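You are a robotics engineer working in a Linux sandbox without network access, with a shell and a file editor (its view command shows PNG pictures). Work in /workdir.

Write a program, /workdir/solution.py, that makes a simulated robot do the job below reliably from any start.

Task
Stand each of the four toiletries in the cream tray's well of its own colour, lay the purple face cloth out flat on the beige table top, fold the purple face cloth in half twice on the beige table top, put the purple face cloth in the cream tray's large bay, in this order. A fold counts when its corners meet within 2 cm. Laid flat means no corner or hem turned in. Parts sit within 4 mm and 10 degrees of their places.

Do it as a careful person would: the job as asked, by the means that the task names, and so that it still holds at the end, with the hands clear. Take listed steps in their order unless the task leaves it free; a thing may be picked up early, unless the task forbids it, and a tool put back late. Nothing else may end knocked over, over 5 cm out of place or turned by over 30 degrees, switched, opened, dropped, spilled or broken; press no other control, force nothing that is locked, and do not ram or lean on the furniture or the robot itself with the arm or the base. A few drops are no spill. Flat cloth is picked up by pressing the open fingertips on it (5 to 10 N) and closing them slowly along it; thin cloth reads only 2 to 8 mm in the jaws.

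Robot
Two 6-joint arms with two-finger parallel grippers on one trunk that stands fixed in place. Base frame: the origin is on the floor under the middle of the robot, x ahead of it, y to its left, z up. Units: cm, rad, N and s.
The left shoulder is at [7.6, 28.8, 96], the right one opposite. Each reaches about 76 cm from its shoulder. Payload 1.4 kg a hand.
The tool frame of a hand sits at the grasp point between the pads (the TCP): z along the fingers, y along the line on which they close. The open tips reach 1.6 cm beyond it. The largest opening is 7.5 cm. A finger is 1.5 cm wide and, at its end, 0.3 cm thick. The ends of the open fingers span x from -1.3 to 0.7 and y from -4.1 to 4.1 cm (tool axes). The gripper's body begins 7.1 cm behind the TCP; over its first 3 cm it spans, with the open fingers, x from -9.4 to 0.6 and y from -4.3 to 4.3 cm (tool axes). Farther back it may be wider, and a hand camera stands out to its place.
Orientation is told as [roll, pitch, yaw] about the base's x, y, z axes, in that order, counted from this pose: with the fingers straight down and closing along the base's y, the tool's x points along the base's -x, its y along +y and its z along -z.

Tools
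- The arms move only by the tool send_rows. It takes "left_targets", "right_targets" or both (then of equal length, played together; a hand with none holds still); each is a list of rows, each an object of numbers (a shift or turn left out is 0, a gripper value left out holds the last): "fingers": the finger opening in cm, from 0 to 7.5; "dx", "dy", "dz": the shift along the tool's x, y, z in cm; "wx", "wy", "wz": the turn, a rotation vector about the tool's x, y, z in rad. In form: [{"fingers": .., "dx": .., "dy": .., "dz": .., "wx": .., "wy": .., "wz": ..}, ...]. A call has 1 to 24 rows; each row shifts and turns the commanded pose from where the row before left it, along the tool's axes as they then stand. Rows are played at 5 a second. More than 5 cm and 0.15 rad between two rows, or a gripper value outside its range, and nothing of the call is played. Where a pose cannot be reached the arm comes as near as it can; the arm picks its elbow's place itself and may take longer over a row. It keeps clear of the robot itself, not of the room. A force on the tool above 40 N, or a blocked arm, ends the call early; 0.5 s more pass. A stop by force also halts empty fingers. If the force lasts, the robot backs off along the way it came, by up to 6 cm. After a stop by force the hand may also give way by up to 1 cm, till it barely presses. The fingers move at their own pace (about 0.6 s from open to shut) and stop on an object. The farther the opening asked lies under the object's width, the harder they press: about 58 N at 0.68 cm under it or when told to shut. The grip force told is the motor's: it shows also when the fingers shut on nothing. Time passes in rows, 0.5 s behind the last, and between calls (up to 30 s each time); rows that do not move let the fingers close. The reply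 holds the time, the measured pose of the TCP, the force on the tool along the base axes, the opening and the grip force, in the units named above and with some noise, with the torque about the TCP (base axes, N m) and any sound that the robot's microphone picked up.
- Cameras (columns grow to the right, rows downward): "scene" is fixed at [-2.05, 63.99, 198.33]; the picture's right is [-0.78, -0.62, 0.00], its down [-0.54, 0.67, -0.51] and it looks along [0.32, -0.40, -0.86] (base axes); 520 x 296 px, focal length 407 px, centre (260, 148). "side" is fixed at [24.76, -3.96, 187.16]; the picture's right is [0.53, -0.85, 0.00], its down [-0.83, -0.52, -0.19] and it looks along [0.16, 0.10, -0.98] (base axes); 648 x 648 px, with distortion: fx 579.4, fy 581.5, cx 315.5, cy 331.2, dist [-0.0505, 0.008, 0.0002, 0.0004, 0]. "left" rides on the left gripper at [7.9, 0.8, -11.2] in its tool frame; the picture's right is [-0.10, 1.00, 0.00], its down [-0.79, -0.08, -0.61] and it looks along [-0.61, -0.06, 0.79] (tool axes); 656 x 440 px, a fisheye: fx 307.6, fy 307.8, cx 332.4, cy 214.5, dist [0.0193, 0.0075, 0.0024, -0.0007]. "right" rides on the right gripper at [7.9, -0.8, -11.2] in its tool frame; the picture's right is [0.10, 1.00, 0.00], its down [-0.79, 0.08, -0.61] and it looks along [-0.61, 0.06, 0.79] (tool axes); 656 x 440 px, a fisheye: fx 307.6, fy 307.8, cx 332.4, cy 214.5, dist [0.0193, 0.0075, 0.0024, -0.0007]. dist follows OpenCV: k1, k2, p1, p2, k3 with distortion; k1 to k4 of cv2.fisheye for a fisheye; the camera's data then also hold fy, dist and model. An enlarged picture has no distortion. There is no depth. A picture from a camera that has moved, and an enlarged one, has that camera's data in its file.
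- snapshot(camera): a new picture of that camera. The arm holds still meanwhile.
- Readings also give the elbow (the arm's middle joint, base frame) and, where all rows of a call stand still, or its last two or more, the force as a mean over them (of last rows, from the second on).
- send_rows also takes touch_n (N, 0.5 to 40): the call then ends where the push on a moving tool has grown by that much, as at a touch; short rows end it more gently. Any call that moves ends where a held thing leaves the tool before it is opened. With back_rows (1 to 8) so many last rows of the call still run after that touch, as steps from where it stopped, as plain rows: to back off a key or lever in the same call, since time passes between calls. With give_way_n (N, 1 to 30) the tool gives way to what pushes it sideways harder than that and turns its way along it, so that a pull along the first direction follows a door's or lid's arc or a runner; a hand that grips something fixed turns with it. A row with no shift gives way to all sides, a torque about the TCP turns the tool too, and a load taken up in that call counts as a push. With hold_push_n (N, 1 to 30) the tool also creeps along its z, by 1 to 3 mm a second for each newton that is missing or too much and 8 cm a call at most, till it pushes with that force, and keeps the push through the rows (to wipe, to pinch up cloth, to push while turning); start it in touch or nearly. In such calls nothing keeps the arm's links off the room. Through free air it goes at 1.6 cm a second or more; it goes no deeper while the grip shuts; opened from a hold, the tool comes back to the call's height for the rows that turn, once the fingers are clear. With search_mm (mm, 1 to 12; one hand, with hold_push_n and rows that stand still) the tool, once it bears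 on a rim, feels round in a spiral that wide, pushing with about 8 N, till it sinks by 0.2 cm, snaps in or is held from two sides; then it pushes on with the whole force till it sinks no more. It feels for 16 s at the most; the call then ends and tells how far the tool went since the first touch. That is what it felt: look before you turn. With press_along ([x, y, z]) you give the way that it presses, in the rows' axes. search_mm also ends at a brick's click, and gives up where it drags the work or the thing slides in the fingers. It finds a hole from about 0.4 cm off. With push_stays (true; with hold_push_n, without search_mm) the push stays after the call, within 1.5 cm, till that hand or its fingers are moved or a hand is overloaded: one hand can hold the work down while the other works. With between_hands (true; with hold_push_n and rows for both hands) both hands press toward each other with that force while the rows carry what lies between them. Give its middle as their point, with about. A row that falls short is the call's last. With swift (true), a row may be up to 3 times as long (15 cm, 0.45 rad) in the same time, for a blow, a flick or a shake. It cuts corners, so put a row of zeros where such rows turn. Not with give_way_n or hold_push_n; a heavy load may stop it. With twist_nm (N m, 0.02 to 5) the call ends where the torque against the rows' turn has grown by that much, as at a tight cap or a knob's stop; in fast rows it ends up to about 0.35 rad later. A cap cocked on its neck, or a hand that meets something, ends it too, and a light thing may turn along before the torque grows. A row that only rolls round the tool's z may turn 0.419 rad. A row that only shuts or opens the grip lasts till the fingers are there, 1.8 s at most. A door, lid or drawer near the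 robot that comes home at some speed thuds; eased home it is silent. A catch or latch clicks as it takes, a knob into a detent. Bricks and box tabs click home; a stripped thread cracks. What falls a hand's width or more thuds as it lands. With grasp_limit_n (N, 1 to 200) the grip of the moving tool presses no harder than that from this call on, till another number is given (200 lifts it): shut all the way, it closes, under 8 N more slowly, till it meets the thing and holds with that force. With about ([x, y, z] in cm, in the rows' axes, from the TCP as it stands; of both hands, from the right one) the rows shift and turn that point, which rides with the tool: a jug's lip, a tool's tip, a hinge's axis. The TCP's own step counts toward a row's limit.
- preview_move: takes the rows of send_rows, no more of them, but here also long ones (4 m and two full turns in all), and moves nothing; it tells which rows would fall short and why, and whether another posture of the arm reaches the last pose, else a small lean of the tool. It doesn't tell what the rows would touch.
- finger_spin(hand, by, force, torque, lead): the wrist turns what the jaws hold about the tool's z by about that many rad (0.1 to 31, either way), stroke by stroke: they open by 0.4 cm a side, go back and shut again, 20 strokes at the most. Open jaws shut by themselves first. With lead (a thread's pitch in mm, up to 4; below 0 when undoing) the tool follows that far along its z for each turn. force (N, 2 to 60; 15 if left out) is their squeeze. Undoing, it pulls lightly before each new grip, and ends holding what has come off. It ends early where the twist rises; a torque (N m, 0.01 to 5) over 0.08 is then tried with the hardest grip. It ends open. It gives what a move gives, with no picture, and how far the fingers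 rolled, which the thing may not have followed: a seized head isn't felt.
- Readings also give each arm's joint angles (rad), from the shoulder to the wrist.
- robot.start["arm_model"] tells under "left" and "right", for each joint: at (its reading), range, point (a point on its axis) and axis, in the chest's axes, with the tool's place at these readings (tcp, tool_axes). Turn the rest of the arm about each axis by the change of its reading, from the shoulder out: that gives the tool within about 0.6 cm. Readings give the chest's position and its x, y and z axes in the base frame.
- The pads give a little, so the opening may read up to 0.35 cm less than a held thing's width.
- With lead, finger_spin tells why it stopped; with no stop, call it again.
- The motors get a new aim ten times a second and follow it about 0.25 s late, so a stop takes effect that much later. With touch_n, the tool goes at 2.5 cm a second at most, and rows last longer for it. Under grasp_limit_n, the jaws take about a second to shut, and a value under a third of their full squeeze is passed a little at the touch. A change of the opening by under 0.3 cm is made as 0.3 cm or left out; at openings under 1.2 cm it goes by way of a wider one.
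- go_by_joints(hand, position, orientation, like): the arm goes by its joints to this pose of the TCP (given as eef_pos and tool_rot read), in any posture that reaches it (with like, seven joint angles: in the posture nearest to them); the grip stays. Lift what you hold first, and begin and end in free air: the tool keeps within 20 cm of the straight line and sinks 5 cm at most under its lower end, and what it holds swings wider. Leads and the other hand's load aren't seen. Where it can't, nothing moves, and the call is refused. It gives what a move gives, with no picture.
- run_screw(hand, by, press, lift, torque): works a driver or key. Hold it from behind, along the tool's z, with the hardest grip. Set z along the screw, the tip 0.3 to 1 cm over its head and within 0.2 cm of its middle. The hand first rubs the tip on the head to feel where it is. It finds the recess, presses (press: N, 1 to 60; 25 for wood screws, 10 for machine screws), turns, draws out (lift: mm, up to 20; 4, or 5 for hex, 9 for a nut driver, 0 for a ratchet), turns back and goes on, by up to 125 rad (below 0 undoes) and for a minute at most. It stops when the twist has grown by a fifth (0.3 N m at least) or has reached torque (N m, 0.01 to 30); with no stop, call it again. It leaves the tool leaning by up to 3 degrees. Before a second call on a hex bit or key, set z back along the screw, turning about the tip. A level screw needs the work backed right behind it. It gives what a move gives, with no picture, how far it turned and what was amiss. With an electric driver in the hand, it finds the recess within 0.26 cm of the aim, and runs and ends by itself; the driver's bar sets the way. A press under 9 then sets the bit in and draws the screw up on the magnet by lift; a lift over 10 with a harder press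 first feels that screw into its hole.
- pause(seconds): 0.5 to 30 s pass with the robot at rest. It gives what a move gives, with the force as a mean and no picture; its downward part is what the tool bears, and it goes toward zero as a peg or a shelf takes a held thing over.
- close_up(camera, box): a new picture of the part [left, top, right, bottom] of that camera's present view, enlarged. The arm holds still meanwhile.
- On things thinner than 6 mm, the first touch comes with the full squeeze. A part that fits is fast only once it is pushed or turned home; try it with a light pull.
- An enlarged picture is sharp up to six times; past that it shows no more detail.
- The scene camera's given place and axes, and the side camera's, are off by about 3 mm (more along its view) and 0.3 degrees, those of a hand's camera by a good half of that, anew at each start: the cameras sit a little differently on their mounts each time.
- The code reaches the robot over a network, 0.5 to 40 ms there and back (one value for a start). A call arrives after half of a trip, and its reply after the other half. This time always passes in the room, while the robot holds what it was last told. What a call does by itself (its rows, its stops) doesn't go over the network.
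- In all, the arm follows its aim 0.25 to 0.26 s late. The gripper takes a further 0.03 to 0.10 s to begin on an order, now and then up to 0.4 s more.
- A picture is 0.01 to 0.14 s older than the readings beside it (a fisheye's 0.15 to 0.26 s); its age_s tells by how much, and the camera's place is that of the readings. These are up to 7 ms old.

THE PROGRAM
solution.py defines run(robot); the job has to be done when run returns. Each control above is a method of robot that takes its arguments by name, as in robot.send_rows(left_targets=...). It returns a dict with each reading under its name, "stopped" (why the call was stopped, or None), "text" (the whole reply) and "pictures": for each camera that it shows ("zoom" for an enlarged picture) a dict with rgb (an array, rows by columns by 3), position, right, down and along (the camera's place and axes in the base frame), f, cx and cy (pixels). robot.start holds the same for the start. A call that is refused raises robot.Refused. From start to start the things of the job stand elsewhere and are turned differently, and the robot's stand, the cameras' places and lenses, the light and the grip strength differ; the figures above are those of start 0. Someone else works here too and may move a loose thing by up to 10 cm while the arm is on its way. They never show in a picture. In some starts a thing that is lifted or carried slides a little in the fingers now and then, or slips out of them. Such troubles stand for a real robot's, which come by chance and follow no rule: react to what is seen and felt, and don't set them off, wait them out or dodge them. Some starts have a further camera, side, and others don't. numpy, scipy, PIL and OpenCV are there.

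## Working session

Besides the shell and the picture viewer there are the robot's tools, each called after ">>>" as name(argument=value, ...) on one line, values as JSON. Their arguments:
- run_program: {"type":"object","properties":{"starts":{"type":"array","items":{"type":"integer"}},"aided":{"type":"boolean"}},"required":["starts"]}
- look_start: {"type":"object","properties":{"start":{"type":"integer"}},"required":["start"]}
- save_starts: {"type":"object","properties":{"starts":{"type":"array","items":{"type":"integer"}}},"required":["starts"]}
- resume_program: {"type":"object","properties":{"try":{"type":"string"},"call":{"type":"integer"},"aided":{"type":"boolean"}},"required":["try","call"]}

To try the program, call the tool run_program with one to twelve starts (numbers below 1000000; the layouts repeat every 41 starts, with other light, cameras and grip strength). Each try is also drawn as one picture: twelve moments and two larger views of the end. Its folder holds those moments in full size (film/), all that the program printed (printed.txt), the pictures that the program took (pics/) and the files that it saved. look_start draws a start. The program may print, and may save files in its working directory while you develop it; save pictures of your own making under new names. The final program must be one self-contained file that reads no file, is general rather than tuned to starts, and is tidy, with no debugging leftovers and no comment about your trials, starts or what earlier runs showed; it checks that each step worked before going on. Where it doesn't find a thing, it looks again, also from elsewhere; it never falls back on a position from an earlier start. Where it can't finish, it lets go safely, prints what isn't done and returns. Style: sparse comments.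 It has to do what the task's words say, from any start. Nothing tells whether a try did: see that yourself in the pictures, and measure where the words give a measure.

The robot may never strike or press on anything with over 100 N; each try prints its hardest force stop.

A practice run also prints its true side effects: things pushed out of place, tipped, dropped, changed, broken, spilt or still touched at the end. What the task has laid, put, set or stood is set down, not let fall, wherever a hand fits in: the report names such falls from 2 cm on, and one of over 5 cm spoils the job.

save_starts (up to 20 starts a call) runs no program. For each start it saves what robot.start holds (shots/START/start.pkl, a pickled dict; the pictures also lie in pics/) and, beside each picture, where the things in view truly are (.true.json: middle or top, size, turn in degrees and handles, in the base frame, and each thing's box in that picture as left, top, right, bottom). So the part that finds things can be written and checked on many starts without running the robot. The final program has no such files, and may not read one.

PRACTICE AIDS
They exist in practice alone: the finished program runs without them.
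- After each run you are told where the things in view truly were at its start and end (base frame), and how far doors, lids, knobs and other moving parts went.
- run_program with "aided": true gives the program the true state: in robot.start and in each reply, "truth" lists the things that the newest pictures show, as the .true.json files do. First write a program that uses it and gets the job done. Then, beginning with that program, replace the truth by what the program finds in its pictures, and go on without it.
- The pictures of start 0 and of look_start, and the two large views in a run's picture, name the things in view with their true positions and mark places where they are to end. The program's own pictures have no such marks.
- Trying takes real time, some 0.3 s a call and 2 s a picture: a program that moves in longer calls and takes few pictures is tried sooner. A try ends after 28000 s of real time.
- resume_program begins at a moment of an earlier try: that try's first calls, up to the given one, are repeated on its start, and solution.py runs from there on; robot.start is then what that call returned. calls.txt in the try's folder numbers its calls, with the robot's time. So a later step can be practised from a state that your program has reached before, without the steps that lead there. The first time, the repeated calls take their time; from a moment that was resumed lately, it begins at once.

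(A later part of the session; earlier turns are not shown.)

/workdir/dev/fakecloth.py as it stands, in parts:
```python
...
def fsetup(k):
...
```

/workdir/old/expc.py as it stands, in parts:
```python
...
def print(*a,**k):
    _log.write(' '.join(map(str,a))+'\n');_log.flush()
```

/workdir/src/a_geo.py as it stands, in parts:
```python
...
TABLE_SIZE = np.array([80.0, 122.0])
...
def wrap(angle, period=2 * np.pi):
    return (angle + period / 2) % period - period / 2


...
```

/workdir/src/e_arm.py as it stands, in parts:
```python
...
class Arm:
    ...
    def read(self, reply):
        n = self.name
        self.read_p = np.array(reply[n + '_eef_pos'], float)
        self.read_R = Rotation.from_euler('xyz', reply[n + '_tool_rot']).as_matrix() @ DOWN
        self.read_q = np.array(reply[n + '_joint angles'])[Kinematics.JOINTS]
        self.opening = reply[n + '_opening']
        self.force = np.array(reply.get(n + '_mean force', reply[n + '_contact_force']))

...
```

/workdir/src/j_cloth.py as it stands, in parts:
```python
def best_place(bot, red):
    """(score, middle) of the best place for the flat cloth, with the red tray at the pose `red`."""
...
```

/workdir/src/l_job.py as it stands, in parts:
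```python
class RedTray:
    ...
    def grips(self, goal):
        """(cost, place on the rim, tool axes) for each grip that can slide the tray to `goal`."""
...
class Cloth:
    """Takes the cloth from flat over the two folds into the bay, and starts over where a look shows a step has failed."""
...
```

```bash
cd /workdir && cat src/x_trace.py src/y_full.py src/y_lab.py dev/fake.py dev/fakecloth.py dev/lib.py dev/ev.sh mk.sh
```

```text
import pickle, time, traceback
_log = open('log.txt', 'w') if __name__ != '__main__' else None
_S = dict(t=0, n=0, T={}, t0=time.time(), calls=0)
np.set_printoptions(suppress=True, linewidth=200, precision=2)
NAMES = dict(blue='shower gel bottle', orange='shampoo bottle', pink='hand cream jar', green='deodorant stick')


def say(*a):
    _log.write('%5.1f ' % _S['t'] + ' '.join(str(round(x, 2) if isinstance(x, float) else x) for x in a) + '\n'); _log.flush()


def spy(robot):
    for name in ('send_rows', 'snapshot', 'pause', 'close_up'):
        def wrapped(_f=getattr(robot, name), **k):
            r = _f(**k); _S['calls'] += 1
            for t in r.get('truth', []): _S['T'][t['name']] = t
            _S['t'] = r.get('time_s', _S['t'])
            return r
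        setattr(robot, name, wrapped)
    for t in robot.start.get('truth', []): _S['T'][t['name']] = t


def draw(o,C=None,size=300,half=24,marks=()):
    g=np.stack(np.meshgrid(np.linspace(half,-half,size),np.linspace(half,-half,size)),-1)[...,::-1]+o.centre
    im=np.zeros((size,size,3))
    for v in o.views[::-1]:
        s=v.at(v.raw,lifted(g,74.3));ok=np.isfinite(s[...,0])&((v.at(v.hidden,lifted(g,74.3))<.5)|(im.sum(2)==0));im[ok]=s[ok]
    im=im.astype(np.uint8).copy();px=lambda p:tuple(((half-(np.array(p)[:2]-o.centre))[::-1]*size/2/half).astype(int).tolist())
    for p,s in zip(o.ring[::3],o.seen[::3]):im[min(max(px(p)[1],0),size-1),min(max(px(p)[0],0),size-1)]=(0,255,0) if s else (255,0,0)
    for c in o.corners:cv2.circle(im,px(c.at),3,(0,255,255),1);cv2.putText(im,'%.0f'%(10*c.squareness),px(c.at-3*c.inward),0,.4,(0,0,0),1)
    if C is not None:
        for i,p in enumerate(C):cv2.circle(im,px(p),2,(255,255,0),-1);cv2.putText(im,str(i),px(np.array(p[:2])+[.5,-.7]),0,.35,(255,255,0),1)
    for p in marks:cv2.drawMarker(im,px(p),(255,0,0),1,8,1)
    return im


def corners():
    return np.array(_S['T']['purple face cloth']['own_corners']) if 'purple face cloth' in _S['T'] else None


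def keep(im, tag):
    _S['k'] = _S.get('k', 0) + 1
    cv2.imwrite('c%02d_%s.png' % (_S['k'], tag), np.ascontiguousarray(im[:, :, ::-1]))
    return _S['k']


def trace(kind, bot, *a):
    if kind == 'send':
        rows, reply = a
        say('  send', _S['calls'], [(m.name[0], len(r), m.pose[0].round(2).tolist(), m.opening, m.force.round().tolist()) for m, r in rows.items()], (bot.stopped or '')[:110])
    elif kind == 'look':
        arm, v = a; _S['n'] += 1; W = bot.world
        pickle.dump(dict(x=W.x, known=W.known, filled=W.filled, loose=W.loose, leaflet=W.leaflet, cov=W.cov, slack=arm.slack, calls=_S['calls'], origin=v.origin, axes=v.axes, tint=v.tint, arm=arm.name, pose=arm.pose, held=arm.held,
                         pic=dict(rgb=cv2.imencode('.jpg', v.raw[:, :, ::-1], [1, 97])[1], f=v.focal[0], fy=v.focal[1], cx=v.centre[0], cy=v.centre[1], dist=v.dist), T=_S['T']), open('v%03d.pkl' % _S['n'], 'wb'))
        say(' look', _S['n'], arm.name, [len(g[1]) for g in v.fit.lines], v.confirms, 'kit', W.pose('kit'), 'red', W.pose('red'), 'sl', np.degrees(arm.slack).round(1), 'real', round(time.time() - _S['t0']))
    elif kind == 'load':
        arm, v, foot, axis, share = a; c = arm.held[0]; t = _S['T'].get(NAMES[c]); k = _S['T'].get('cream shower kit tray')
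        seat = placed(bot.world.pose('kit'), well(c)); extra = ''
        if t and k: extra = 'true', np.array(t['centre'][:2]) - placed(np.r_[k['centre'][:2], rad(k['yaw'])], well(c)), t.get('foot_top_z'), t.get('tilt')
        say(' load', c, 'off', foot[:2] - seat, 'z', foot[2], 'tilt', np.degrees(axis[:2]), 'moved', foot - arm.load()[1], 'share', share, *extra)
    elif kind == 'outline':
        o = a[0]; k = keep(draw(o, corners()), 'o'); t = _S['T'].get('purple face cloth', {})
        pickle.dump(dict(ring=o.ring, seen=o.seen, T=t, views=list(range(_S['n'] - len(o.views) + 1, _S['n'] + 1)), centre=o.centre), open('o%02d.pkl' % k, 'wb'))
        say('OUTLINE', k, 'seen', o.seen.mean(), 'area', o.area / CLOTH_SIDE ** 2, 'open', t.get('lies_open'), t.get('own_corners'), 'call', _S['calls'])
    elif kind == 'close':
        arm, o, old, c = a
        if o.found:
            o.centre = old.at; k = keep(draw(o, corners(), half=8, marks=[old.at]), 'n')
        say(' close', arm.name, _S.get('k'), 'shift', c and c.at - old.at, c and c.squareness, 'true', corners() is not None and norm(corners()[:, :2] - (c or old).at).min())
    elif kind == 'pinch':
        say(' PINCH', [(m.name[0], m.opening, (m.tip - lifted(xy, 0)).round(1).tolist(), m.force.round().tolist(), round(math.degrees(facing(R))), round(math.degrees(math.acos(min(1, -R[2, 2]))))) for m, (xy, R) in a[0].items()])
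    elif kind == 'under':
        arm, o, end, c = a
        if o.found:
            o.centre = end; keep(draw(o, corners(), half=8, marks=[end]), 'u')
        say(' under', arm.name, _S.get('k'), 'shift', c and c.at - end, c and c.squareness, 'true', cs())
    elif kind == 'laid':
        say(' laid', [(m.name[0], (m.tip - lifted(xy, 0)).round(1).tolist()) for m, xy in a[0].items()], cs())
    elif kind == 'lower':
        say(' LOWER', _S['calls'], [(m.name[0], l and round(float(l), 2), round(float(a[1][m]), 1), m.opening) for m, l in a[0].items()], 'view', _S['n'], cs())
    elif kind == 'scoop':
        arm, shift, R = a
        say(' SCOOP', arm.name, arm.opening, 'shift', shift, 'facing', round(math.degrees(facing(R))), 'lean', round(math.degrees(math.acos(min(1, -R[2, 2])))), arm.force.round(), cs())
    elif kind == 'trouble':
        say('TROUBLE', _S['calls'], str(a[0])[:150], '' if isinstance(a[0], Trouble) else traceback.format_exc()[-900:])
    else:
        say(kind, _S['calls'], *a)


def cs():
    c = corners()
    return None if c is None else c.round(1).tolist()


def truth_bottles():
    k = _S['T'].get('cream shower kit tray')
    return k and {c: ((np.array(_S['T'][n]['centre'][:2]) - placed(np.r_[k['centre'][:2], rad(k['yaw'])], well(c))).round(1).tolist(), _S['T'][n]['foot_top_z'][0]) for c, n in NAMES.items()}


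def film(robot, centre, half=22, tag='f', cam=None):
    cam = cam or ('side' if _S.get('side', True) else 'scene')
    if cam not in _S:
        try:
            _S[cam] = robot.snapshot(camera=cam)['pictures'][cam]
        except robot.Refused:
            _S['side'] = False
            return film(robot, centre, half, tag)
    p = _S[cam]
    d = lifted(centre, 77) - p['position']; z = d @ p['along']
    u, v, s = p['cx'] + p['f'] * (d @ p['right']) / z, p['cy'] + p['f'] * (d @ p['down']) / z, p['f'] * half / z
    h, w = p['rgb'].shape[:2]
    im = robot.close_up(camera=cam, box=[int(max(u - s, 0)), int(max(v - s, 0)), int(min(u + s, w)), int(min(v + s, h))])['pictures']['zoom']['rgb']
    k = keep(cv2.resize(im, None, fx=400 / max(im.shape), fy=400 / max(im.shape), interpolation=cv2.INTER_AREA), tag)
    say('FILM', k, {a: b for a, b in _S['T'].get('purple face cloth', {}).items() if a not in ('name', 'corners')})


def revive(robot, run, call=10 ** 9):
    import glob
    spy(robot)
    robot.start['pictures'] = pickle.load(open('/workdir/shots/0/start.pkl', 'rb'))['pictures']
    bot = Bot(robot); W = bot.world
    ds = [pickle.load(open(f, 'rb')) for f in sorted(glob.glob('/workdir/runs/%s/v*.pkl' % run))]
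    d = [d for d in ds if d.get('calls', 0) <= call][-1]
    W.x, W.known, W.filled, W.loose, W.leaflet = d['x'], d['known'], d['filled'], d.get('loose', {}), d.get('leaflet')
    W.cov = d.get('cov', np.diag(np.square(([0.002] * 6 + [0.002] * 3 + [0.1] * 3) * 2 + [0.1, 0.1, 0.001] + [0.1, 0.1, 0.005] * 2)))
    for arm in bot.arms:
        arm.tint = [e['tint'] for e in ds if e['arm'] == arm.name][0]
    return bot


def spread4():
    c = corners()[:, :2]
    D = np.sort([norm(a - b) for a, b in itertools.combinations(c, 2)])
    return D.round(1).tolist()


def variant():
    import os
    for k in range(1000):
        try:
            os.mkdir('/workdir/view/lock%d' % k)
            return k
        except FileExistsError:
            pass


def run(robot):
    spy(robot)
    bot = Bot(robot)
    try:
        job = Toiletries(bot)
        persist(lambda: job.survey() or True, 2)
        say('found', job.world.loose, job.world.leaflet)
        if persist(job.step, 20):
            say('BOTTLES', _S['calls'], truth_bottles())
            cloth = Cloth(bot, np.median(job.cloth, 0) if len(job.cloth) else None)
            print('cloth', persist(cloth.step, 12), 'tray', persist(cloth.tray.put_back, 4))
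        bot.park(*bot.arms)
    except Exception:
        print(traceback.format_exc()[-600:])
    print('filled', len(bot.world.filled), _S['t'], _S['calls'], round(time.time() - _S['t0']))


def run(robot):
    bot = revive(robot, '025_start5', 260); L, Rr = bot.arms
    cloth = Cloth(bot, np.array([43.5, -3.5])); hands, folder = cloth.hands, cloth.folder
    o = cloth.look(); grips = folder.first_fold_grips(o)
    folder.first_fold(o, grips); say('F1', _S['calls'], cs())
    cloth.centre = cloth.centre - [7, 0]
    o = cloth.look(); cloth.folds_shown(o)
    plans = folder.second_fold_plans(o.box()[0]); say([(p[0], p[1].name) for p in plans])
    folder.second_fold(plans[0]); say('F2', _S['calls'], cs(), spread4())
    cloth.centre = cloth.centre + 7 * plans[0][3]
    o = cloth.look(); cloth.folds_shown(o)
# kinematic stand-in: no pictures, world from a saved layout; for testing the planners
exec(open('/workdir/dev/lib.py').read())
def trace(*a):pass
LL=pickle.load(open('/workdir/dev/layouts.pkl','rb'))
N=dict(blue='shower gel bottle',orange='shampoo bottle',pink='hand cream jar',green='deodorant stick')
from cam0 import load as load_start
class Fake:
    class Refused(Exception):pass
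    def __init__(s,k):
        s.start,s.T=load_start(k);s.r=dict(s.start);s.r['stopped']=None;s.A={n:Arm(n,s.start,World([60,25])) for n in('left','right')};s.t=0;s.n=0
    def send_rows(s,**k):
        for n,a in s.A.items():
            rows=k.get(n+'_targets')
            if not rows:continue
            assert len(rows)<=24
            a.read(s.r);p,R=a.read_p,a.read_R
            for r in rows:
                d=np.array([r.get(x,0.) for x in('dx','dy','dz')]);w=np.array([r.get(x,0.) for x in('wx','wy','wz')]);assert norm(d)<=5 and norm(w)<=.15
                p=p+R@d;R=R@turn(w)
                if 'fingers' in r:s.r[n+'_opening']=r['fingers']
            q,m=a.kin.inverse(p,R);assert m>-.02,(n,p,m)
            s.r[n+'_eef_pos']=p;s.r[n+'_tool_rot']=Rotation.from_matrix(R@DOWN).as_euler('xyz');s.r[n+'_joint angles']=np.insert(q,2,0);L=len(rows)
        s.t+=L*.2+.5;s.n+=1;return s.r
def setup(k):
    rb=Fake(k);bot=Bot(rb);W=bot.world;l=LL[k%41];W.put('table',[*l['table'][:2],0]);W.put('kit',[*l['tray'][:2],rad(l['tray'][2])]);W.put('red',[*l['red'][:2],rad(l['red'][2])])
    W.leaflet=np.r_[l['leaf'][:2],rad(l['leaf'][2])];red=W.pose('red')
    for c,o in zip(('blue','orange','pink','green'),((4,4),(-4,4),(-4,-4),(4,-4))): W.loose[c]=lifted(placed(red,o),74.4),UP
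    play=bot.play
    def unpressed(*a,**k):k['press']=False;return play(*a,**k)
    bot.play=unpressed
    return rb,bot,l
class V:confirms={'kit','red'}
if __name__=='__main__':
  for k in map(int,sys.argv[1:]) if sys.argv[1:] else range(41):
    rb,bot,l=setup(k);W=bot.world;job=Toiletries(bot);job.note=lambda v:None;bot.look=lambda a:V;job.measure=lambda *a:None;job.has_slid=lambda *a:False;t0=time.time()
    C=np.array(l['cloth'])[:,:2];job.cloth=np.array([a+(b-a)*t for a in C for b in C for t in(0,.25,.5)])
    find_toiletry=lambda v,c,w,f,r,ly:w.loose[c];is_seated=lambda *a:True
    g0=bot.grip
    def grip(arms,o,rest=1):
        g0(arms,o,rest)
        if rest==3: arms[0].opening=rb.r[arms[0].name+'_opening']=(o+.9)/CAP_SHARE-.1
    bot.grip=grip;out=[]
    def trace(kind,b,*a):
        if kind=='carry':out.append(a[0][0]+a[1][0].upper()+'%d'%a[4]+('' if norm(a[2]-W.seat(a[0]))<1 else str(a[2][:2].astype(int))))
        if kind=='trouble':out.append('TROUBLE '+str(a[0]))
    try:
        job.survey()
        for _ in range(10):
            if job.step():break
        bot.park(*bot.arms)
    except Trouble as e: out.append('TROUBLE '+str(e))
    print(k,' '.join(out),round(rb.t),rb.n,'%.0fs'%(time.time()-t0),flush=True)
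src=open('/workdir/dev/fake.py').read().split("if __name__")
exec(src[0])
RealOutline=Outline
class FO:
    found=True
    def __init__(s,P):
        P=np.array(P,float);s.ring=np.concatenate([np.linspace(a,b,int(norm(b-a)/.2),endpoint=False) for a,b in zip(P,np.roll(P,-1,0))]);s.seen=np.ones(len(s.ring),bool);s.centre=P.mean(0);s.area=cv2.contourArea(P.astype(np.float32))
        s.corners=[Corner(s.ring,s.seen,norm(s.ring-p).argmin(),.2) for p in P]
    nearest=Outline.nearest;box=Outline.box
def fsetup(k):
    rb,bot,l=setup(k);W=bot.world;W.loose={};W.filled=set(TOILETRIES)
    bot.look=lambda a:V
    send=bot.send
    def s2(rows,**k):
        for r in rows.values():
            for x in r:
                if x.get('fingers')==0:x['fingers']=1.0
        return send(rows,**k)
    bot.send=s2
    bot.play({bot.left:[(np.array([26,36,98.]),tool(0.))],bot.right:[(np.array([20,-30,98.]),tool(0.))]})
    return rb,bot,l
hem_shift=lambda *a:0.0
if __name__=='__main__':
  for k in map(int,sys.argv[1:]) if sys.argv[1:] else range(41):
    rb,bot,l=fsetup(k);W=bot.world;C=np.array(l['cloth'])[:,:2];cl=Cloth(bot,C.mean(0));t0=time.time()
    out=['%.1f'%best_place(bot,W.pose('red'))[0]]
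    def wrapm(obj,name,tag):
        f=getattr(obj,name)
        def g(*a):
            out.append(tag(*a));return f(*a)
        setattr(obj,name,g)
    lean=lambda R:'%d'%np.degrees(np.arccos(min(1,-R[2,2])))
    wrapm(cl.tray,'slide',lambda g:'slide%s'%(g-W.pose('red'))[:2].round())
    wrapm(cl.flattener,'spread',lambda *a:'spread');wrapm(cl.flattener,'draw_over',lambda *a:'draw'+'H'*a[2])
    wrapm(cl.folder,'first_fold',lambda o,g:'F1(%s)'%','.join(lean(R) for _,R in g.values()))
    wrapm(cl.folder,'second_fold',lambda p:'F2(%s%s%+d)'%(p[1].name[0],lean(p[5]),p[3][1].round()))
    wrapm(cl.folder,'stow',lambda p:'stow(%s%s in%d body%d q%d c%.1f)'%(p[1].name[0],lean(p[4]),np.degrees(bearing(p[3])),np.degrees(bearing(p[6])),np.degrees(wrap(bearing(p[6])-W.pose('kit')[2])),p[0]))
    try:
        cl.tray.make_room(FO([C[3],C[2],C[1],C[0]+[0,6]]));p=best_place(bot,W.pose('red'))[1]
        cl.tray.make_room(FO(np.array([[-1,-1],[1,-1],[1,1],[-1,1]])*14.75+p))
    except Trouble as e:out.append('TROUBLE '+str(e))
    cl.tray.slides=9
    room,p=best_place(bot,W.pose('red'));out.append('%.1f'%room);h=14.75
    sq=np.array([[-1,-1],[1,-1],[1,1],[-1,1]])
    def shapes():
        yield [C[3],C[2],C[1],C[0]+[0,6]]
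        yield np.array([[2,14],[-1,-14],[16,-14],[20,0]])+p
        yield np.array([[-1,-1],[1,-1],[1,.8],[-.5,1]])*h+p
        yield sq*h+p
        yield sq*[7.6,h]+p-[7.1,0]
        yield sq*7.8+p-[7.1,0]+[0,7*np.sign(cl.open_corners[0][1]-p[1])]
        yield sq*7.8+placed(W.pose('kit'),[BAY_X,0])
    for P in shapes():
        o=FO(P);Outline=lambda *a,**k:o
        try:
            cl.centre=o.centre
            if cl.step():out.append('DONE')
        except Trouble as e:out.append('TROUBLE '+str(e))
    try:
        for _ in range(2):cl.tray.put_back()
        bot.park(*bot.arms)
    except Trouble as e:out.append('TROUBLE '+str(e))
    print(k,p,*out,round(rb.t),'%.0fs'%(time.time()-t0),flush=True)
import sys,glob,pickle,time
sys.path[:0]=['/workdir/dev']
from sheet import sheet
for _f in sorted(glob.glob('/workdir/src/[a-w]_*.py')): exec(compile(open(_f).read(),_f,'exec'))
np.set_printoptions(suppress=True,linewidth=220,precision=2)


def load_view(f):
    d=pickle.load(open(f,'rb'));p=dict(d['pic']);p['rgb']=cv2.imdecode(p['rgb'],1)[:,:,::-1].copy()
    p['position']=d['origin'];p['right'],p['down'],p['along']=d['axes'].T
    v=View(p,d['tint']);W=World([60,25]);W.x=d['x'];W.known=d['known'];W.filled=d['filled'];W.loose=d.get('loose') or {c:(f,UP) for c,f in d.get('standing',{}).items() if c not in d['filled']};W.leaflet=d.get('leaflet')
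    return v,W,d
def show(imgs,cols=3,scale=1.0,name='m'):
    imgs=[cv2.resize(np.clip(i,0,255).astype(np.uint8),None,fx=scale,fy=scale,interpolation=cv2.INTER_AREA) for i in imgs]
    h=max(i.shape[0] for i in imgs);w=max(i.shape[1] for i in imgs);rows=-(-len(imgs)//cols);o=np.zeros((rows*h,cols*w,3),np.uint8)
    for k,i in enumerate(imgs):o[k//cols*h:k//cols*h+i.shape[0],k%cols*w:k%cols*w+i.shape[1]]=i if i.ndim==3 else i[...,None]
    cv2.imwrite('/workdir/view/%s.png'%name,o[:,:,::-1])
def draw(o,C=None,size=300,half=24,marks=()):
    g=np.stack(np.meshgrid(np.linspace(half,-half,size),np.linspace(half,-half,size)),-1)[...,::-1]+o.centre
    im=np.zeros((size,size,3))
    for v in o.views[::-1]:
        s=v.at(v.raw,lifted(g,74.3));ok=np.isfinite(s[...,0])&((v.at(v.hidden,lifted(g,74.3))<.5)|(im.sum(2)==0));im[ok]=s[ok]
    im=im.astype(np.uint8).copy();px=lambda p:tuple(((half-(np.array(p)[:2]-o.centre))[::-1]*size/2/half).astype(int).tolist())
    for p,s in zip(o.ring[::3],o.seen[::3]):im[min(max(px(p)[1],0),size-1),min(max(px(p)[0],0),size-1)]=(0,255,0) if s else (255,0,0)
    for c in o.corners:cv2.circle(im,px(c.at),3,(0,255,255),1);cv2.putText(im,'%.0f'%(10*c.squareness),px(c.at-3*c.inward),0,.4,(0,0,0),1)
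    if C is not None:
        for i,p in enumerate(C):cv2.circle(im,px(p),2,(255,255,0),-1);cv2.putText(im,str(i),px(np.array(p[:2])+[.5,-.7]),0,.35,(255,255,0),1)
    for p in marks:cv2.drawMarker(im,px(p),(255,0,0),1,8,1)
    return im


def raw_view(f):
    """view with its read pose, arm with its readings, and the saved record"""
    import re,os
    v,W,d=load_view(f);run=os.path.dirname(f);n=int(f[-7:-4])
    line=[l for l in open(run+'/log.txt') if ' look %d '%n in l][0];sl=np.radians(np.array(re.search(r'sl \[(.*?)\]',line).group(1).split(),float))
    start=pickle.load(open('/workdir/shots/%d/start.pkl'%(int(run.split('start')[1])%41),'rb'));arm=Arm(d['arm'],start,W);k=W.SLOT[d['arm']];x=W.x
    arm.slack=sl;p,R=d['pose'];arm.read_p,arm.read_R=p,R
    for _ in range(3):
        arm.read_q=arm.kin.inverse(arm.read_p,arm.read_R)[0];s,r=arm.error(arm.read_q,x[k:k+6],sl);arm.read_p,arm.read_R=p-s,r.T@R
    v.read_origin=arm.read_p+arm.read_R@(R.T@(v.origin-p)-x[k+9:k+12]);v.read_axes=arm.read_R@turn(x[k+6:k+9]).T@R.T@v.axes
    arm.held=d['held'];return v,arm,W,d
#!/bin/bash
# events of a run without sends and looks: ev.sh RUN [pattern]
grep -vE '^ *[0-9.]+ +(send|look|slid|load|seated|close|stretch) ' /workdir/runs/$1/log.txt | sed -e 's/np.float64//g; s/array//g' | grep -E "${2:-.}" | cut -c1-${W:-170}
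#!/bin/bash
cd /workdir; cat src/[a-w]_*.py src/x_trace.py "$@" > solution.py; python3 -m py_compile solution.py && wc -l solution.py
```

```bash
cd /workdir && export OMP_NUM_THREADS=1 && cat > dev/t3.py <<'EOF'
src=open('/workdir/dev/fakecloth.py').read().split("if __name__=='__main__':\n  for")
exec(src[0])
for k in map(int,sys.argv[1:]):
    rb,bot,l=fsetup(k);W=bot.world;C=np.array(l['cloth'])[:,:2];cl=Cloth(bot,C.mean(0))
    pose=W.pose('red');print(k,'red',pose,'table',W.pose('table'),'kit',W.pose('kit'),'leaf',W.leaflet,'score',best_place(bot,pose))
    square=pose[2]-wrap(pose[2],np.pi/2)
    limit = min(W.pose('table')[1] - TABLE_SIZE[1] / 2 + 4.8, pose[1])
    goals = [[pose[0], y, square] for y in np.linspace(pose[1], limit, 6)[1:]] + [[x, pose[1], square] for x in (58,60,62,64, 67)]
    for g in np.array(goals):
        print('  ',g,best_place(bot,g),len(cl.tray.grips(g)))
EOF
python3 dev/t3.py 5 40 7 30 2 0
```

```text
5 red [ 31.4  -21.6   -1.54] table [59.5 28.   0. ] kit [46.2  29.8   0.17] leaf [76.   38.   -0.05] score (np.float64(-4.997050762643184), array([43.5, -0.5]))
   [ 31.4  -22.92  -1.57] (np.float64(-4.2137650753926605), array([44.5, -1.5])) 3
   [ 31.4  -24.24  -1.57] (np.float64(-3.622441937436295), array([44.5, -2. ])) 3
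   [ 31.4  -25.56  -1.57] (np.float64(-2.985276012935311), array([44.5, -3. ])) 3
   [ 31.4  -26.88  -1.57] (np.float64(-2.26804068193633), array([43.5, -3.5])) 3
   [ 31.4  -28.2   -1.57] (np.float64(-1.7356465231109381), array([43.5, -4. ])) 2
   [ 58.   -21.6   -1.57] (np.float64(-4.997050762643184), array([43.5, -0.5])) 0
   [ 60.   -21.6   -1.57] (np.float64(-4.997050762643184), array([43.5, -0.5])) 0
   [ 62.   -21.6   -1.57] (np.float64(-4.997050762643184), array([43.5, -0.5])) 0
   [ 64.   -21.6   -1.57] (np.float64(-4.231503058533907), array([42.5, -1.5])) 0
   [ 67.   -21.6   -1.57] (np.float64(-0.9959389004532979), array([42.5, -5. ])) 0
40 red [ 36.4  -25.5   -1.52] table [64.5 23.   0. ] kit [49.5  24.3   1.36] leaf [82.   25.    0.05] score (np.float64(-5.478588295348079), array([44.5, -5. ]))
   [ 36.4  -27.04  -1.57] (np.float64(-4.458776831729604), array([42.5, -5.5])) 6
   [ 36.4  -28.58  -1.57] (np.float64(-3.6326153615975127), array([43.5, -6.5])) 5
   [ 36.4  -30.12  -1.57] (np.float64(-2.8759792861676967), array([42.5, -7. ])) 5
   [ 36.4  -31.66  -1.57] (np.float64(-1.9814027835667463), array([42.5, -8. ])) 5
   [ 36.4  -33.2   -1.57] (np.float64(-1.2948485669578156), array([42.5, -8.5])) 4
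   [ 58.   -25.5   -1.57] (np.float64(-5.336257563502626), array([44.5, -5. ])) 4
   [ 60.   -25.5   -1.57] (np.float64(-5.336257563502626), array([44.5, -5. ])) 4
   [ 62.   -25.5   -1.57] (np.float64(-5.336257563502626), array([44.5, -5. ])) 4
   [ 64.   -25.5   -1.57] (np.float64(-4.314756421655035), array([42.5, -6. ])) 2
   [ 67.   -25.5   -1.57] (np.float64(-1.0798200031374567), array([42.5, -9. ])) 2
7 red [ 33.52 -11.62  -1.17] table [59.5 33.   0. ] kit [40.   38.2   0.21] leaf [75.   48.    0.21] score (np.float64(-6.166688033885227), array([42.5, -3.5]))
   [ 33.52 -13.94  -1.57] (np.float64(-4.843180394014377), array([44.5,  7. ])) 5
   [ 33.52 -16.25  -1.57] (np.float64(-3.7212504331272602), array([43.5,  6. ])) 5
   [ 33.52 -18.57  -1.57] (np.float64(-2.450910630041564), array([44.5,  4.5])) 5
   [ 33.52 -20.88  -1.57] (np.float64(-1.1812902477736729), array([45.5,  3.5])) 4
   [ 33.52 -23.2   -1.57] (np.float64(-0.006419815954770425), array([46.5,  2.5])) 3
   [ 58.   -11.62  -1.57] (np.float64(-6.0103699209619545), array([43.5,  8.5])) 3
   [ 60.   -11.62  -1.57] (np.float64(-6.0103699209619545), array([43.5,  8.5])) 3
   [ 62.   -11.62  -1.57] (np.float64(-6.0103699209619545), array([43.5,  8.5])) 2
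   [ 64.   -11.62  -1.57] (np.float64(-4.206651192692527), array([42.5,  0. ])) 1
   [ 67.   -11.62  -1.57] (np.float64(-0.9066511926925269), array([42.5,  0. ])) 1
30 red [ 30.93 -18.1   -1.54] table [54.5 28.   0. ] kit [36.9  34.4   2.81] leaf [72. 36.  0.] score (np.float64(-4.899526577401891), array([44.5,  3. ]))
   [ 30.93 -20.12  -1.57] (np.float64(-4.045639913121986), array([43.5,  1.5])) 4
   [ 30.93 -22.14  -1.57] (np.float64(-2.907356733570581), array([43.5,  0.5])) 4
   [ 30.93 -24.16  -1.57] (np.float64(-2.0895439443117656), array([43.5, -0.5])) 3
   [ 30.93 -26.18  -1.57] (np.float64(-1.074080558627605), array([44.5, -1.5])) 3
   [ 30.93 -28.2   -1.57] (np.float64(-0.1336008319283354), array([43.5, -3. ])) 2
   [ 58.   -18.1   -1.57] (np.float64(-4.899526577401891), array([44.5,  3. ])) 0
   [ 60.   -18.1   -1.57] (np.float64(-4.899526577401891), array([44.5,  3. ])) 0
   [ 62.   -18.1   -1.57] (np.float64(-4.899526577401891), array([44.5,  3. ])) 0
   [ 64.   -18.1   -1.57] (np.float64(-4.206019289172925), array([42.5,  0. ])) 0
   [ 67.   -18.1   -1.57] (np.float64(-0.9391626264175392), array([42.5, -2. ])) 0
2 red [ 32.15 -15.85  -1.22] table [59.5 28.   0. ] kit [42.5  34.    0.28] leaf [74.   26.1   0.09] score (np.float64(-6.589762868477421), array([42.5,  4.5]))
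   [ 32.15 -18.32  -1.57] (np.float64(-4.942744932893524), array([43.5,  2.5])) 4
   [ 32.15 -20.79  -1.57] (np.float64(-3.797717071471819), array([44.5,  1. ])) 4
   [ 32.15 -23.26  -1.57] (np.float64(-2.3464847186492266), array([44.5,  0. ])) 3
   [ 32.15 -25.73  -1.57] (np.float64(-1.1218204486838808), array([44.5, -1.5])) 3
   [ 32.15 -28.2   -1.57] (np.float64(-0.02445364065886535), array([44.5, -2.5])) 2
   [ 58.   -15.85  -1.57] (np.float64(-5.983342531806653), array([44.5,  4. ])) 3
   [ 60.   -15.85  -1.57] (np.float64(-5.983342531806653), array([44.5,  4. ])) 3
   [ 62.   -15.85  -1.57] (np.float64(-5.983342531806653), array([44.5,  4. ])) 3
   [ 64.   -15.85  -1.57] (np.float64(-4.206019289172925), array([42.5,  0. ])) 1
   [ 67.   -15.85  -1.57] (np.float64(-0.9391626264175392), array([42.5, -2. ])) 1
0 red [ 36.98 -26.4   -1.45] table [64.5 23.   0. ] kit [49.3  29.2  -2.88] leaf [81. 25.  0.] score (np.float64(-3.3789590361816293), array([44.5, -3.5]))
   [ 36.98 -27.76  -1.57] (np.float64(-2.6732521711055974), array([43.5, -4.5])) 5
   [ 36.98 -29.12  -1.57] (np.float64(-1.919294337781928), array([43.5, -5.5])) 5
   [ 36.98 -30.48  -1.57] (np.float64(-1.2293723137545995), array([43.5, -6. ])) 5
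   [ 36.98 -31.84  -1.57] (np.float64(-0.5533867637471568), array([44.5, -7. ])) 5
   [ 36.98 -33.2   -1.57] (np.float64(0.2412256110481624), array([43.5, -7.5])) 4
   [ 58.   -26.4   -1.57] (np.float64(-3.178807482630113), array([44.5, -4. ])) 4
   [ 60.   -26.4   -1.57] (np.float64(-3.178807482630113), array([44.5, -4. ])) 4
   [ 62.   -26.4   -1.57] (np.float64(-3.178807482630113), array([44.5, -4. ])) 4
   [ 64.   -26.4   -1.57] (np.float64(-3.178807482630113), array([44.5, -4. ])) 2
   [ 67.   -26.4   -1.57] (np.float64(-1.0260471188258484), array([42.5, -6.5])) 2
```

```bash
cd /workdir && W=200 dev/ev.sh 025_start6 'OUTLINE|shape|TROUBLE|BOTTLES' | head -30; grep -n ' look ' runs/025_start6/log.txt | awk 'NR%12==0' | cut -c1-200; ls view | head -30; ls runs | tail -12; nproc
```

```text
257.2 BOTTLES 155 {'blue': ([-0.3, -0.1], 74.4), 'orange': ([-0.1, -0.1], 74.4), 'pink': ([0.1, 0.1], 74.4), 'green': ([0.0, 0.1], 74.4)}
262.1 OUTLINE 1 seen 1.0 area 0.38 open 0.36 [[61.2, -25.7, 74.2], [68.8, -16.4, 74.3], [60.4, -35.8, 74.3], [46.8, -27.6, 74.4]] call 158
262.1 shape 158 [12.74 15.24 21.98 27.49] [1.07 1.39 0.73 3.02] 0.38
278.2 TROUBLE 165 the cloth has left the fingers 
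285.6 OUTLINE 3 seen 1.0 area 0.4 open 0.38 [[61.2, -25.7, 74.2], [68.8, -16.4, 74.3], [60.5, -36.0, 74.3], [45.6, -27.9, 75.2]] call 170
285.6 shape 170 [12.47 17.15 22.56 28.22] [0.23 2.06 0.75 2.98] 0.4
309.6 OUTLINE 5 seen 1.0 area 0.59 open 0.58 [[55.9, -0.9, 74.3], [67.8, -10.3, 74.6], [41.0, -13.5, 75.2], [45.2, 14.7, 74.4]] call 182
309.6 shape 182 [17.16 22.62 28.71 32.13] [2.6  1.23 0.9  0.21] 0.59
338.5 OUTLINE 8 seen 1.0 area 0.99 open 0.97 [[56.4, 16.7, 74.7], [57.7, -13.0, 74.4], [28.5, -14.3, 74.5], [27.7, 14.3, 74.9]] call 197
338.5 shape 197 [28.39 29.12 29.29 30.04] [0.11 0.29 0.19 0.23] 0.99
360.3 OUTLINE 13 seen 1.0 area 0.53 open 0.51 [[26.5, 13.5, 74.7], [25.4, -15.0, 74.3], [27.5, -15.4, 74.4], [27.1, 14.0, 74.5]] call 212
360.3 shape 212 [14.78 15.72 29.19 30.01] [0.24 0.2  0.28 0.72] 0.53
383.5 OUTLINE 15 seen 1.0 area 0.28 open 0.28 [[26.7, 13.1, 74.7], [26.0, 13.0, 75.6], [28.5, 10.9, 76.6], [27.3, 13.6, 74.5]] call 227
383.5 shape 227 [15.16 15.24 15.35 17.13] [1.04 0.66 1.05 0.68] 0.28
407.8 OUTLINE 17 seen 1.0 area 0.37 open 0.38 [[28.9, 9.6, 75.5], [36.7, -16.4, 75.6], [40.6, -17.3, 74.4], [26.6, 5.3, 75.0]] call 240
407.8 shape 240 [12.64 14.48 22.79 25.22] [0.1  1.47 0.95 0.15] 0.37
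441.2 OUTLINE 20 seen 1.0 area 0.7 open 0.65 [[56.0, 16.3, 75.6], [45.2, -9.7, 75.3], [47.0, -21.5, 74.5], [36.7, 6.2, 74.7]] call 259
441.2 shape 259 [15.33 25.98 29.54 31.06] [0.61 0.21 1.53 0.38] 0.7
463.3 TROUBLE 271 the cloth has left the fingers 
468.9 OUTLINE 24 seen 1.0 area 0.68 open 0.66 [[54.8, 16.2, 75.6], [45.0, -10.2, 75.3], [45.4, -21.8, 75.1], [35.6, 4.9, 74.7]] call 277
468.9 shape 277 [16.22 25.02 29.72 29.87] [0.22 0.53 1.66 0.68] 0.68
493.9 OUTLINE 27 seen 1.0 area 1.0 open 0.98 [[56.4, 14.1, 74.3], [56.9, -15.7, 74.3], [27.5, -14.5, 74.8], [27.6, 14.0, 74.5]] call 292
493.9 shape 292 [28.94 29.19 29.2  30.23] [0.25 0.45 0.58 0.2 ] 1.0
516.0 TROUBLE 304 the cloth has left the fingers 
521.0 OUTLINE 31 seen 1.0 area 1.02 open 1.0 [[57.7, 12.9, 74.3], [56.9, -16.0, 74.3], [28.1, -14.9, 74.7], [28.3, 14.5, 74.4]] call 309
521.0 shape 309 [29.21 29.68 29.85 30.03] [0.26 0.29 0.6  0.61] 1.02
541.9 OUTLINE 36 seen 1.0 area 0.53 open 0.51 [[28.4, 14.1, 75.3], [25.0, -13.0, 75.1], [27.6, -14.4, 74.3], [28.8, 14.4, 74.4]] call 324
541.9 shape 324 [15.4  15.5  29.03 30.06] [0.4  0.63 0.45 0.79] 0.53
34: 56.3  look 12 left [44] set() kit [43.01 37.45  4.9 ] red [ 36.99 -28.51  -0.  ] sl [-0.1  0.1  0.1  0.   0.2  0.1] real 160
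102:151.1  look 24 right [45, 40] {'red'} kit [42.96 37.53  4.9 ] red [ 37.04 -28.52  -0.  ] sl [-0.  -0.1  0.  -0.   0.  -0.1] real 362
167:245.1  look 36 left [] {'kit'} kit [42.89 37.59  4.9 ] red [ 36.95 -28.5   -0.  ] sl [-0.   0.  -0.  -0.1  0.1 -0. ] real 544
227:313.3  look 48 left [] {'kit'} kit [43.   37.56  4.9 ] red [ 36.93 -28.53  -0.  ] sl [ 0.1  0.1  0.  -0.1  0.4  0. ] real 677
287:383.5  look 60 left [42, 16] {'kit'} kit [43.06 37.7   4.9 ] red [ 36.95 -28.63  -0.  ] sl [-0.  -0.1 -0.   0.1  0.1  0. ] real 936
360:468.9  look 72 left [44, 20] {'kit'} kit [42.97 37.64  4.9 ] red [ 36.94 -28.53  -0.  ] sl [ 0.  -0.1 -0.   0.  -0.  -0.1] real 1279
413:526.0  look 84 right [] set() kit [42.91 37.61  4.9 ] red [ 36.92 -28.56  -0.  ] sl [ 0.  -0.  -0.  -0.  -0.1  0. ] real 1473
m.png
m1.png
m2.png
023_start6
024_start6
025_start0
025_start21
025_start27
025_start34
025_start5
025_start6
026_start5
027_start5
028_start5
029_start5
2
```

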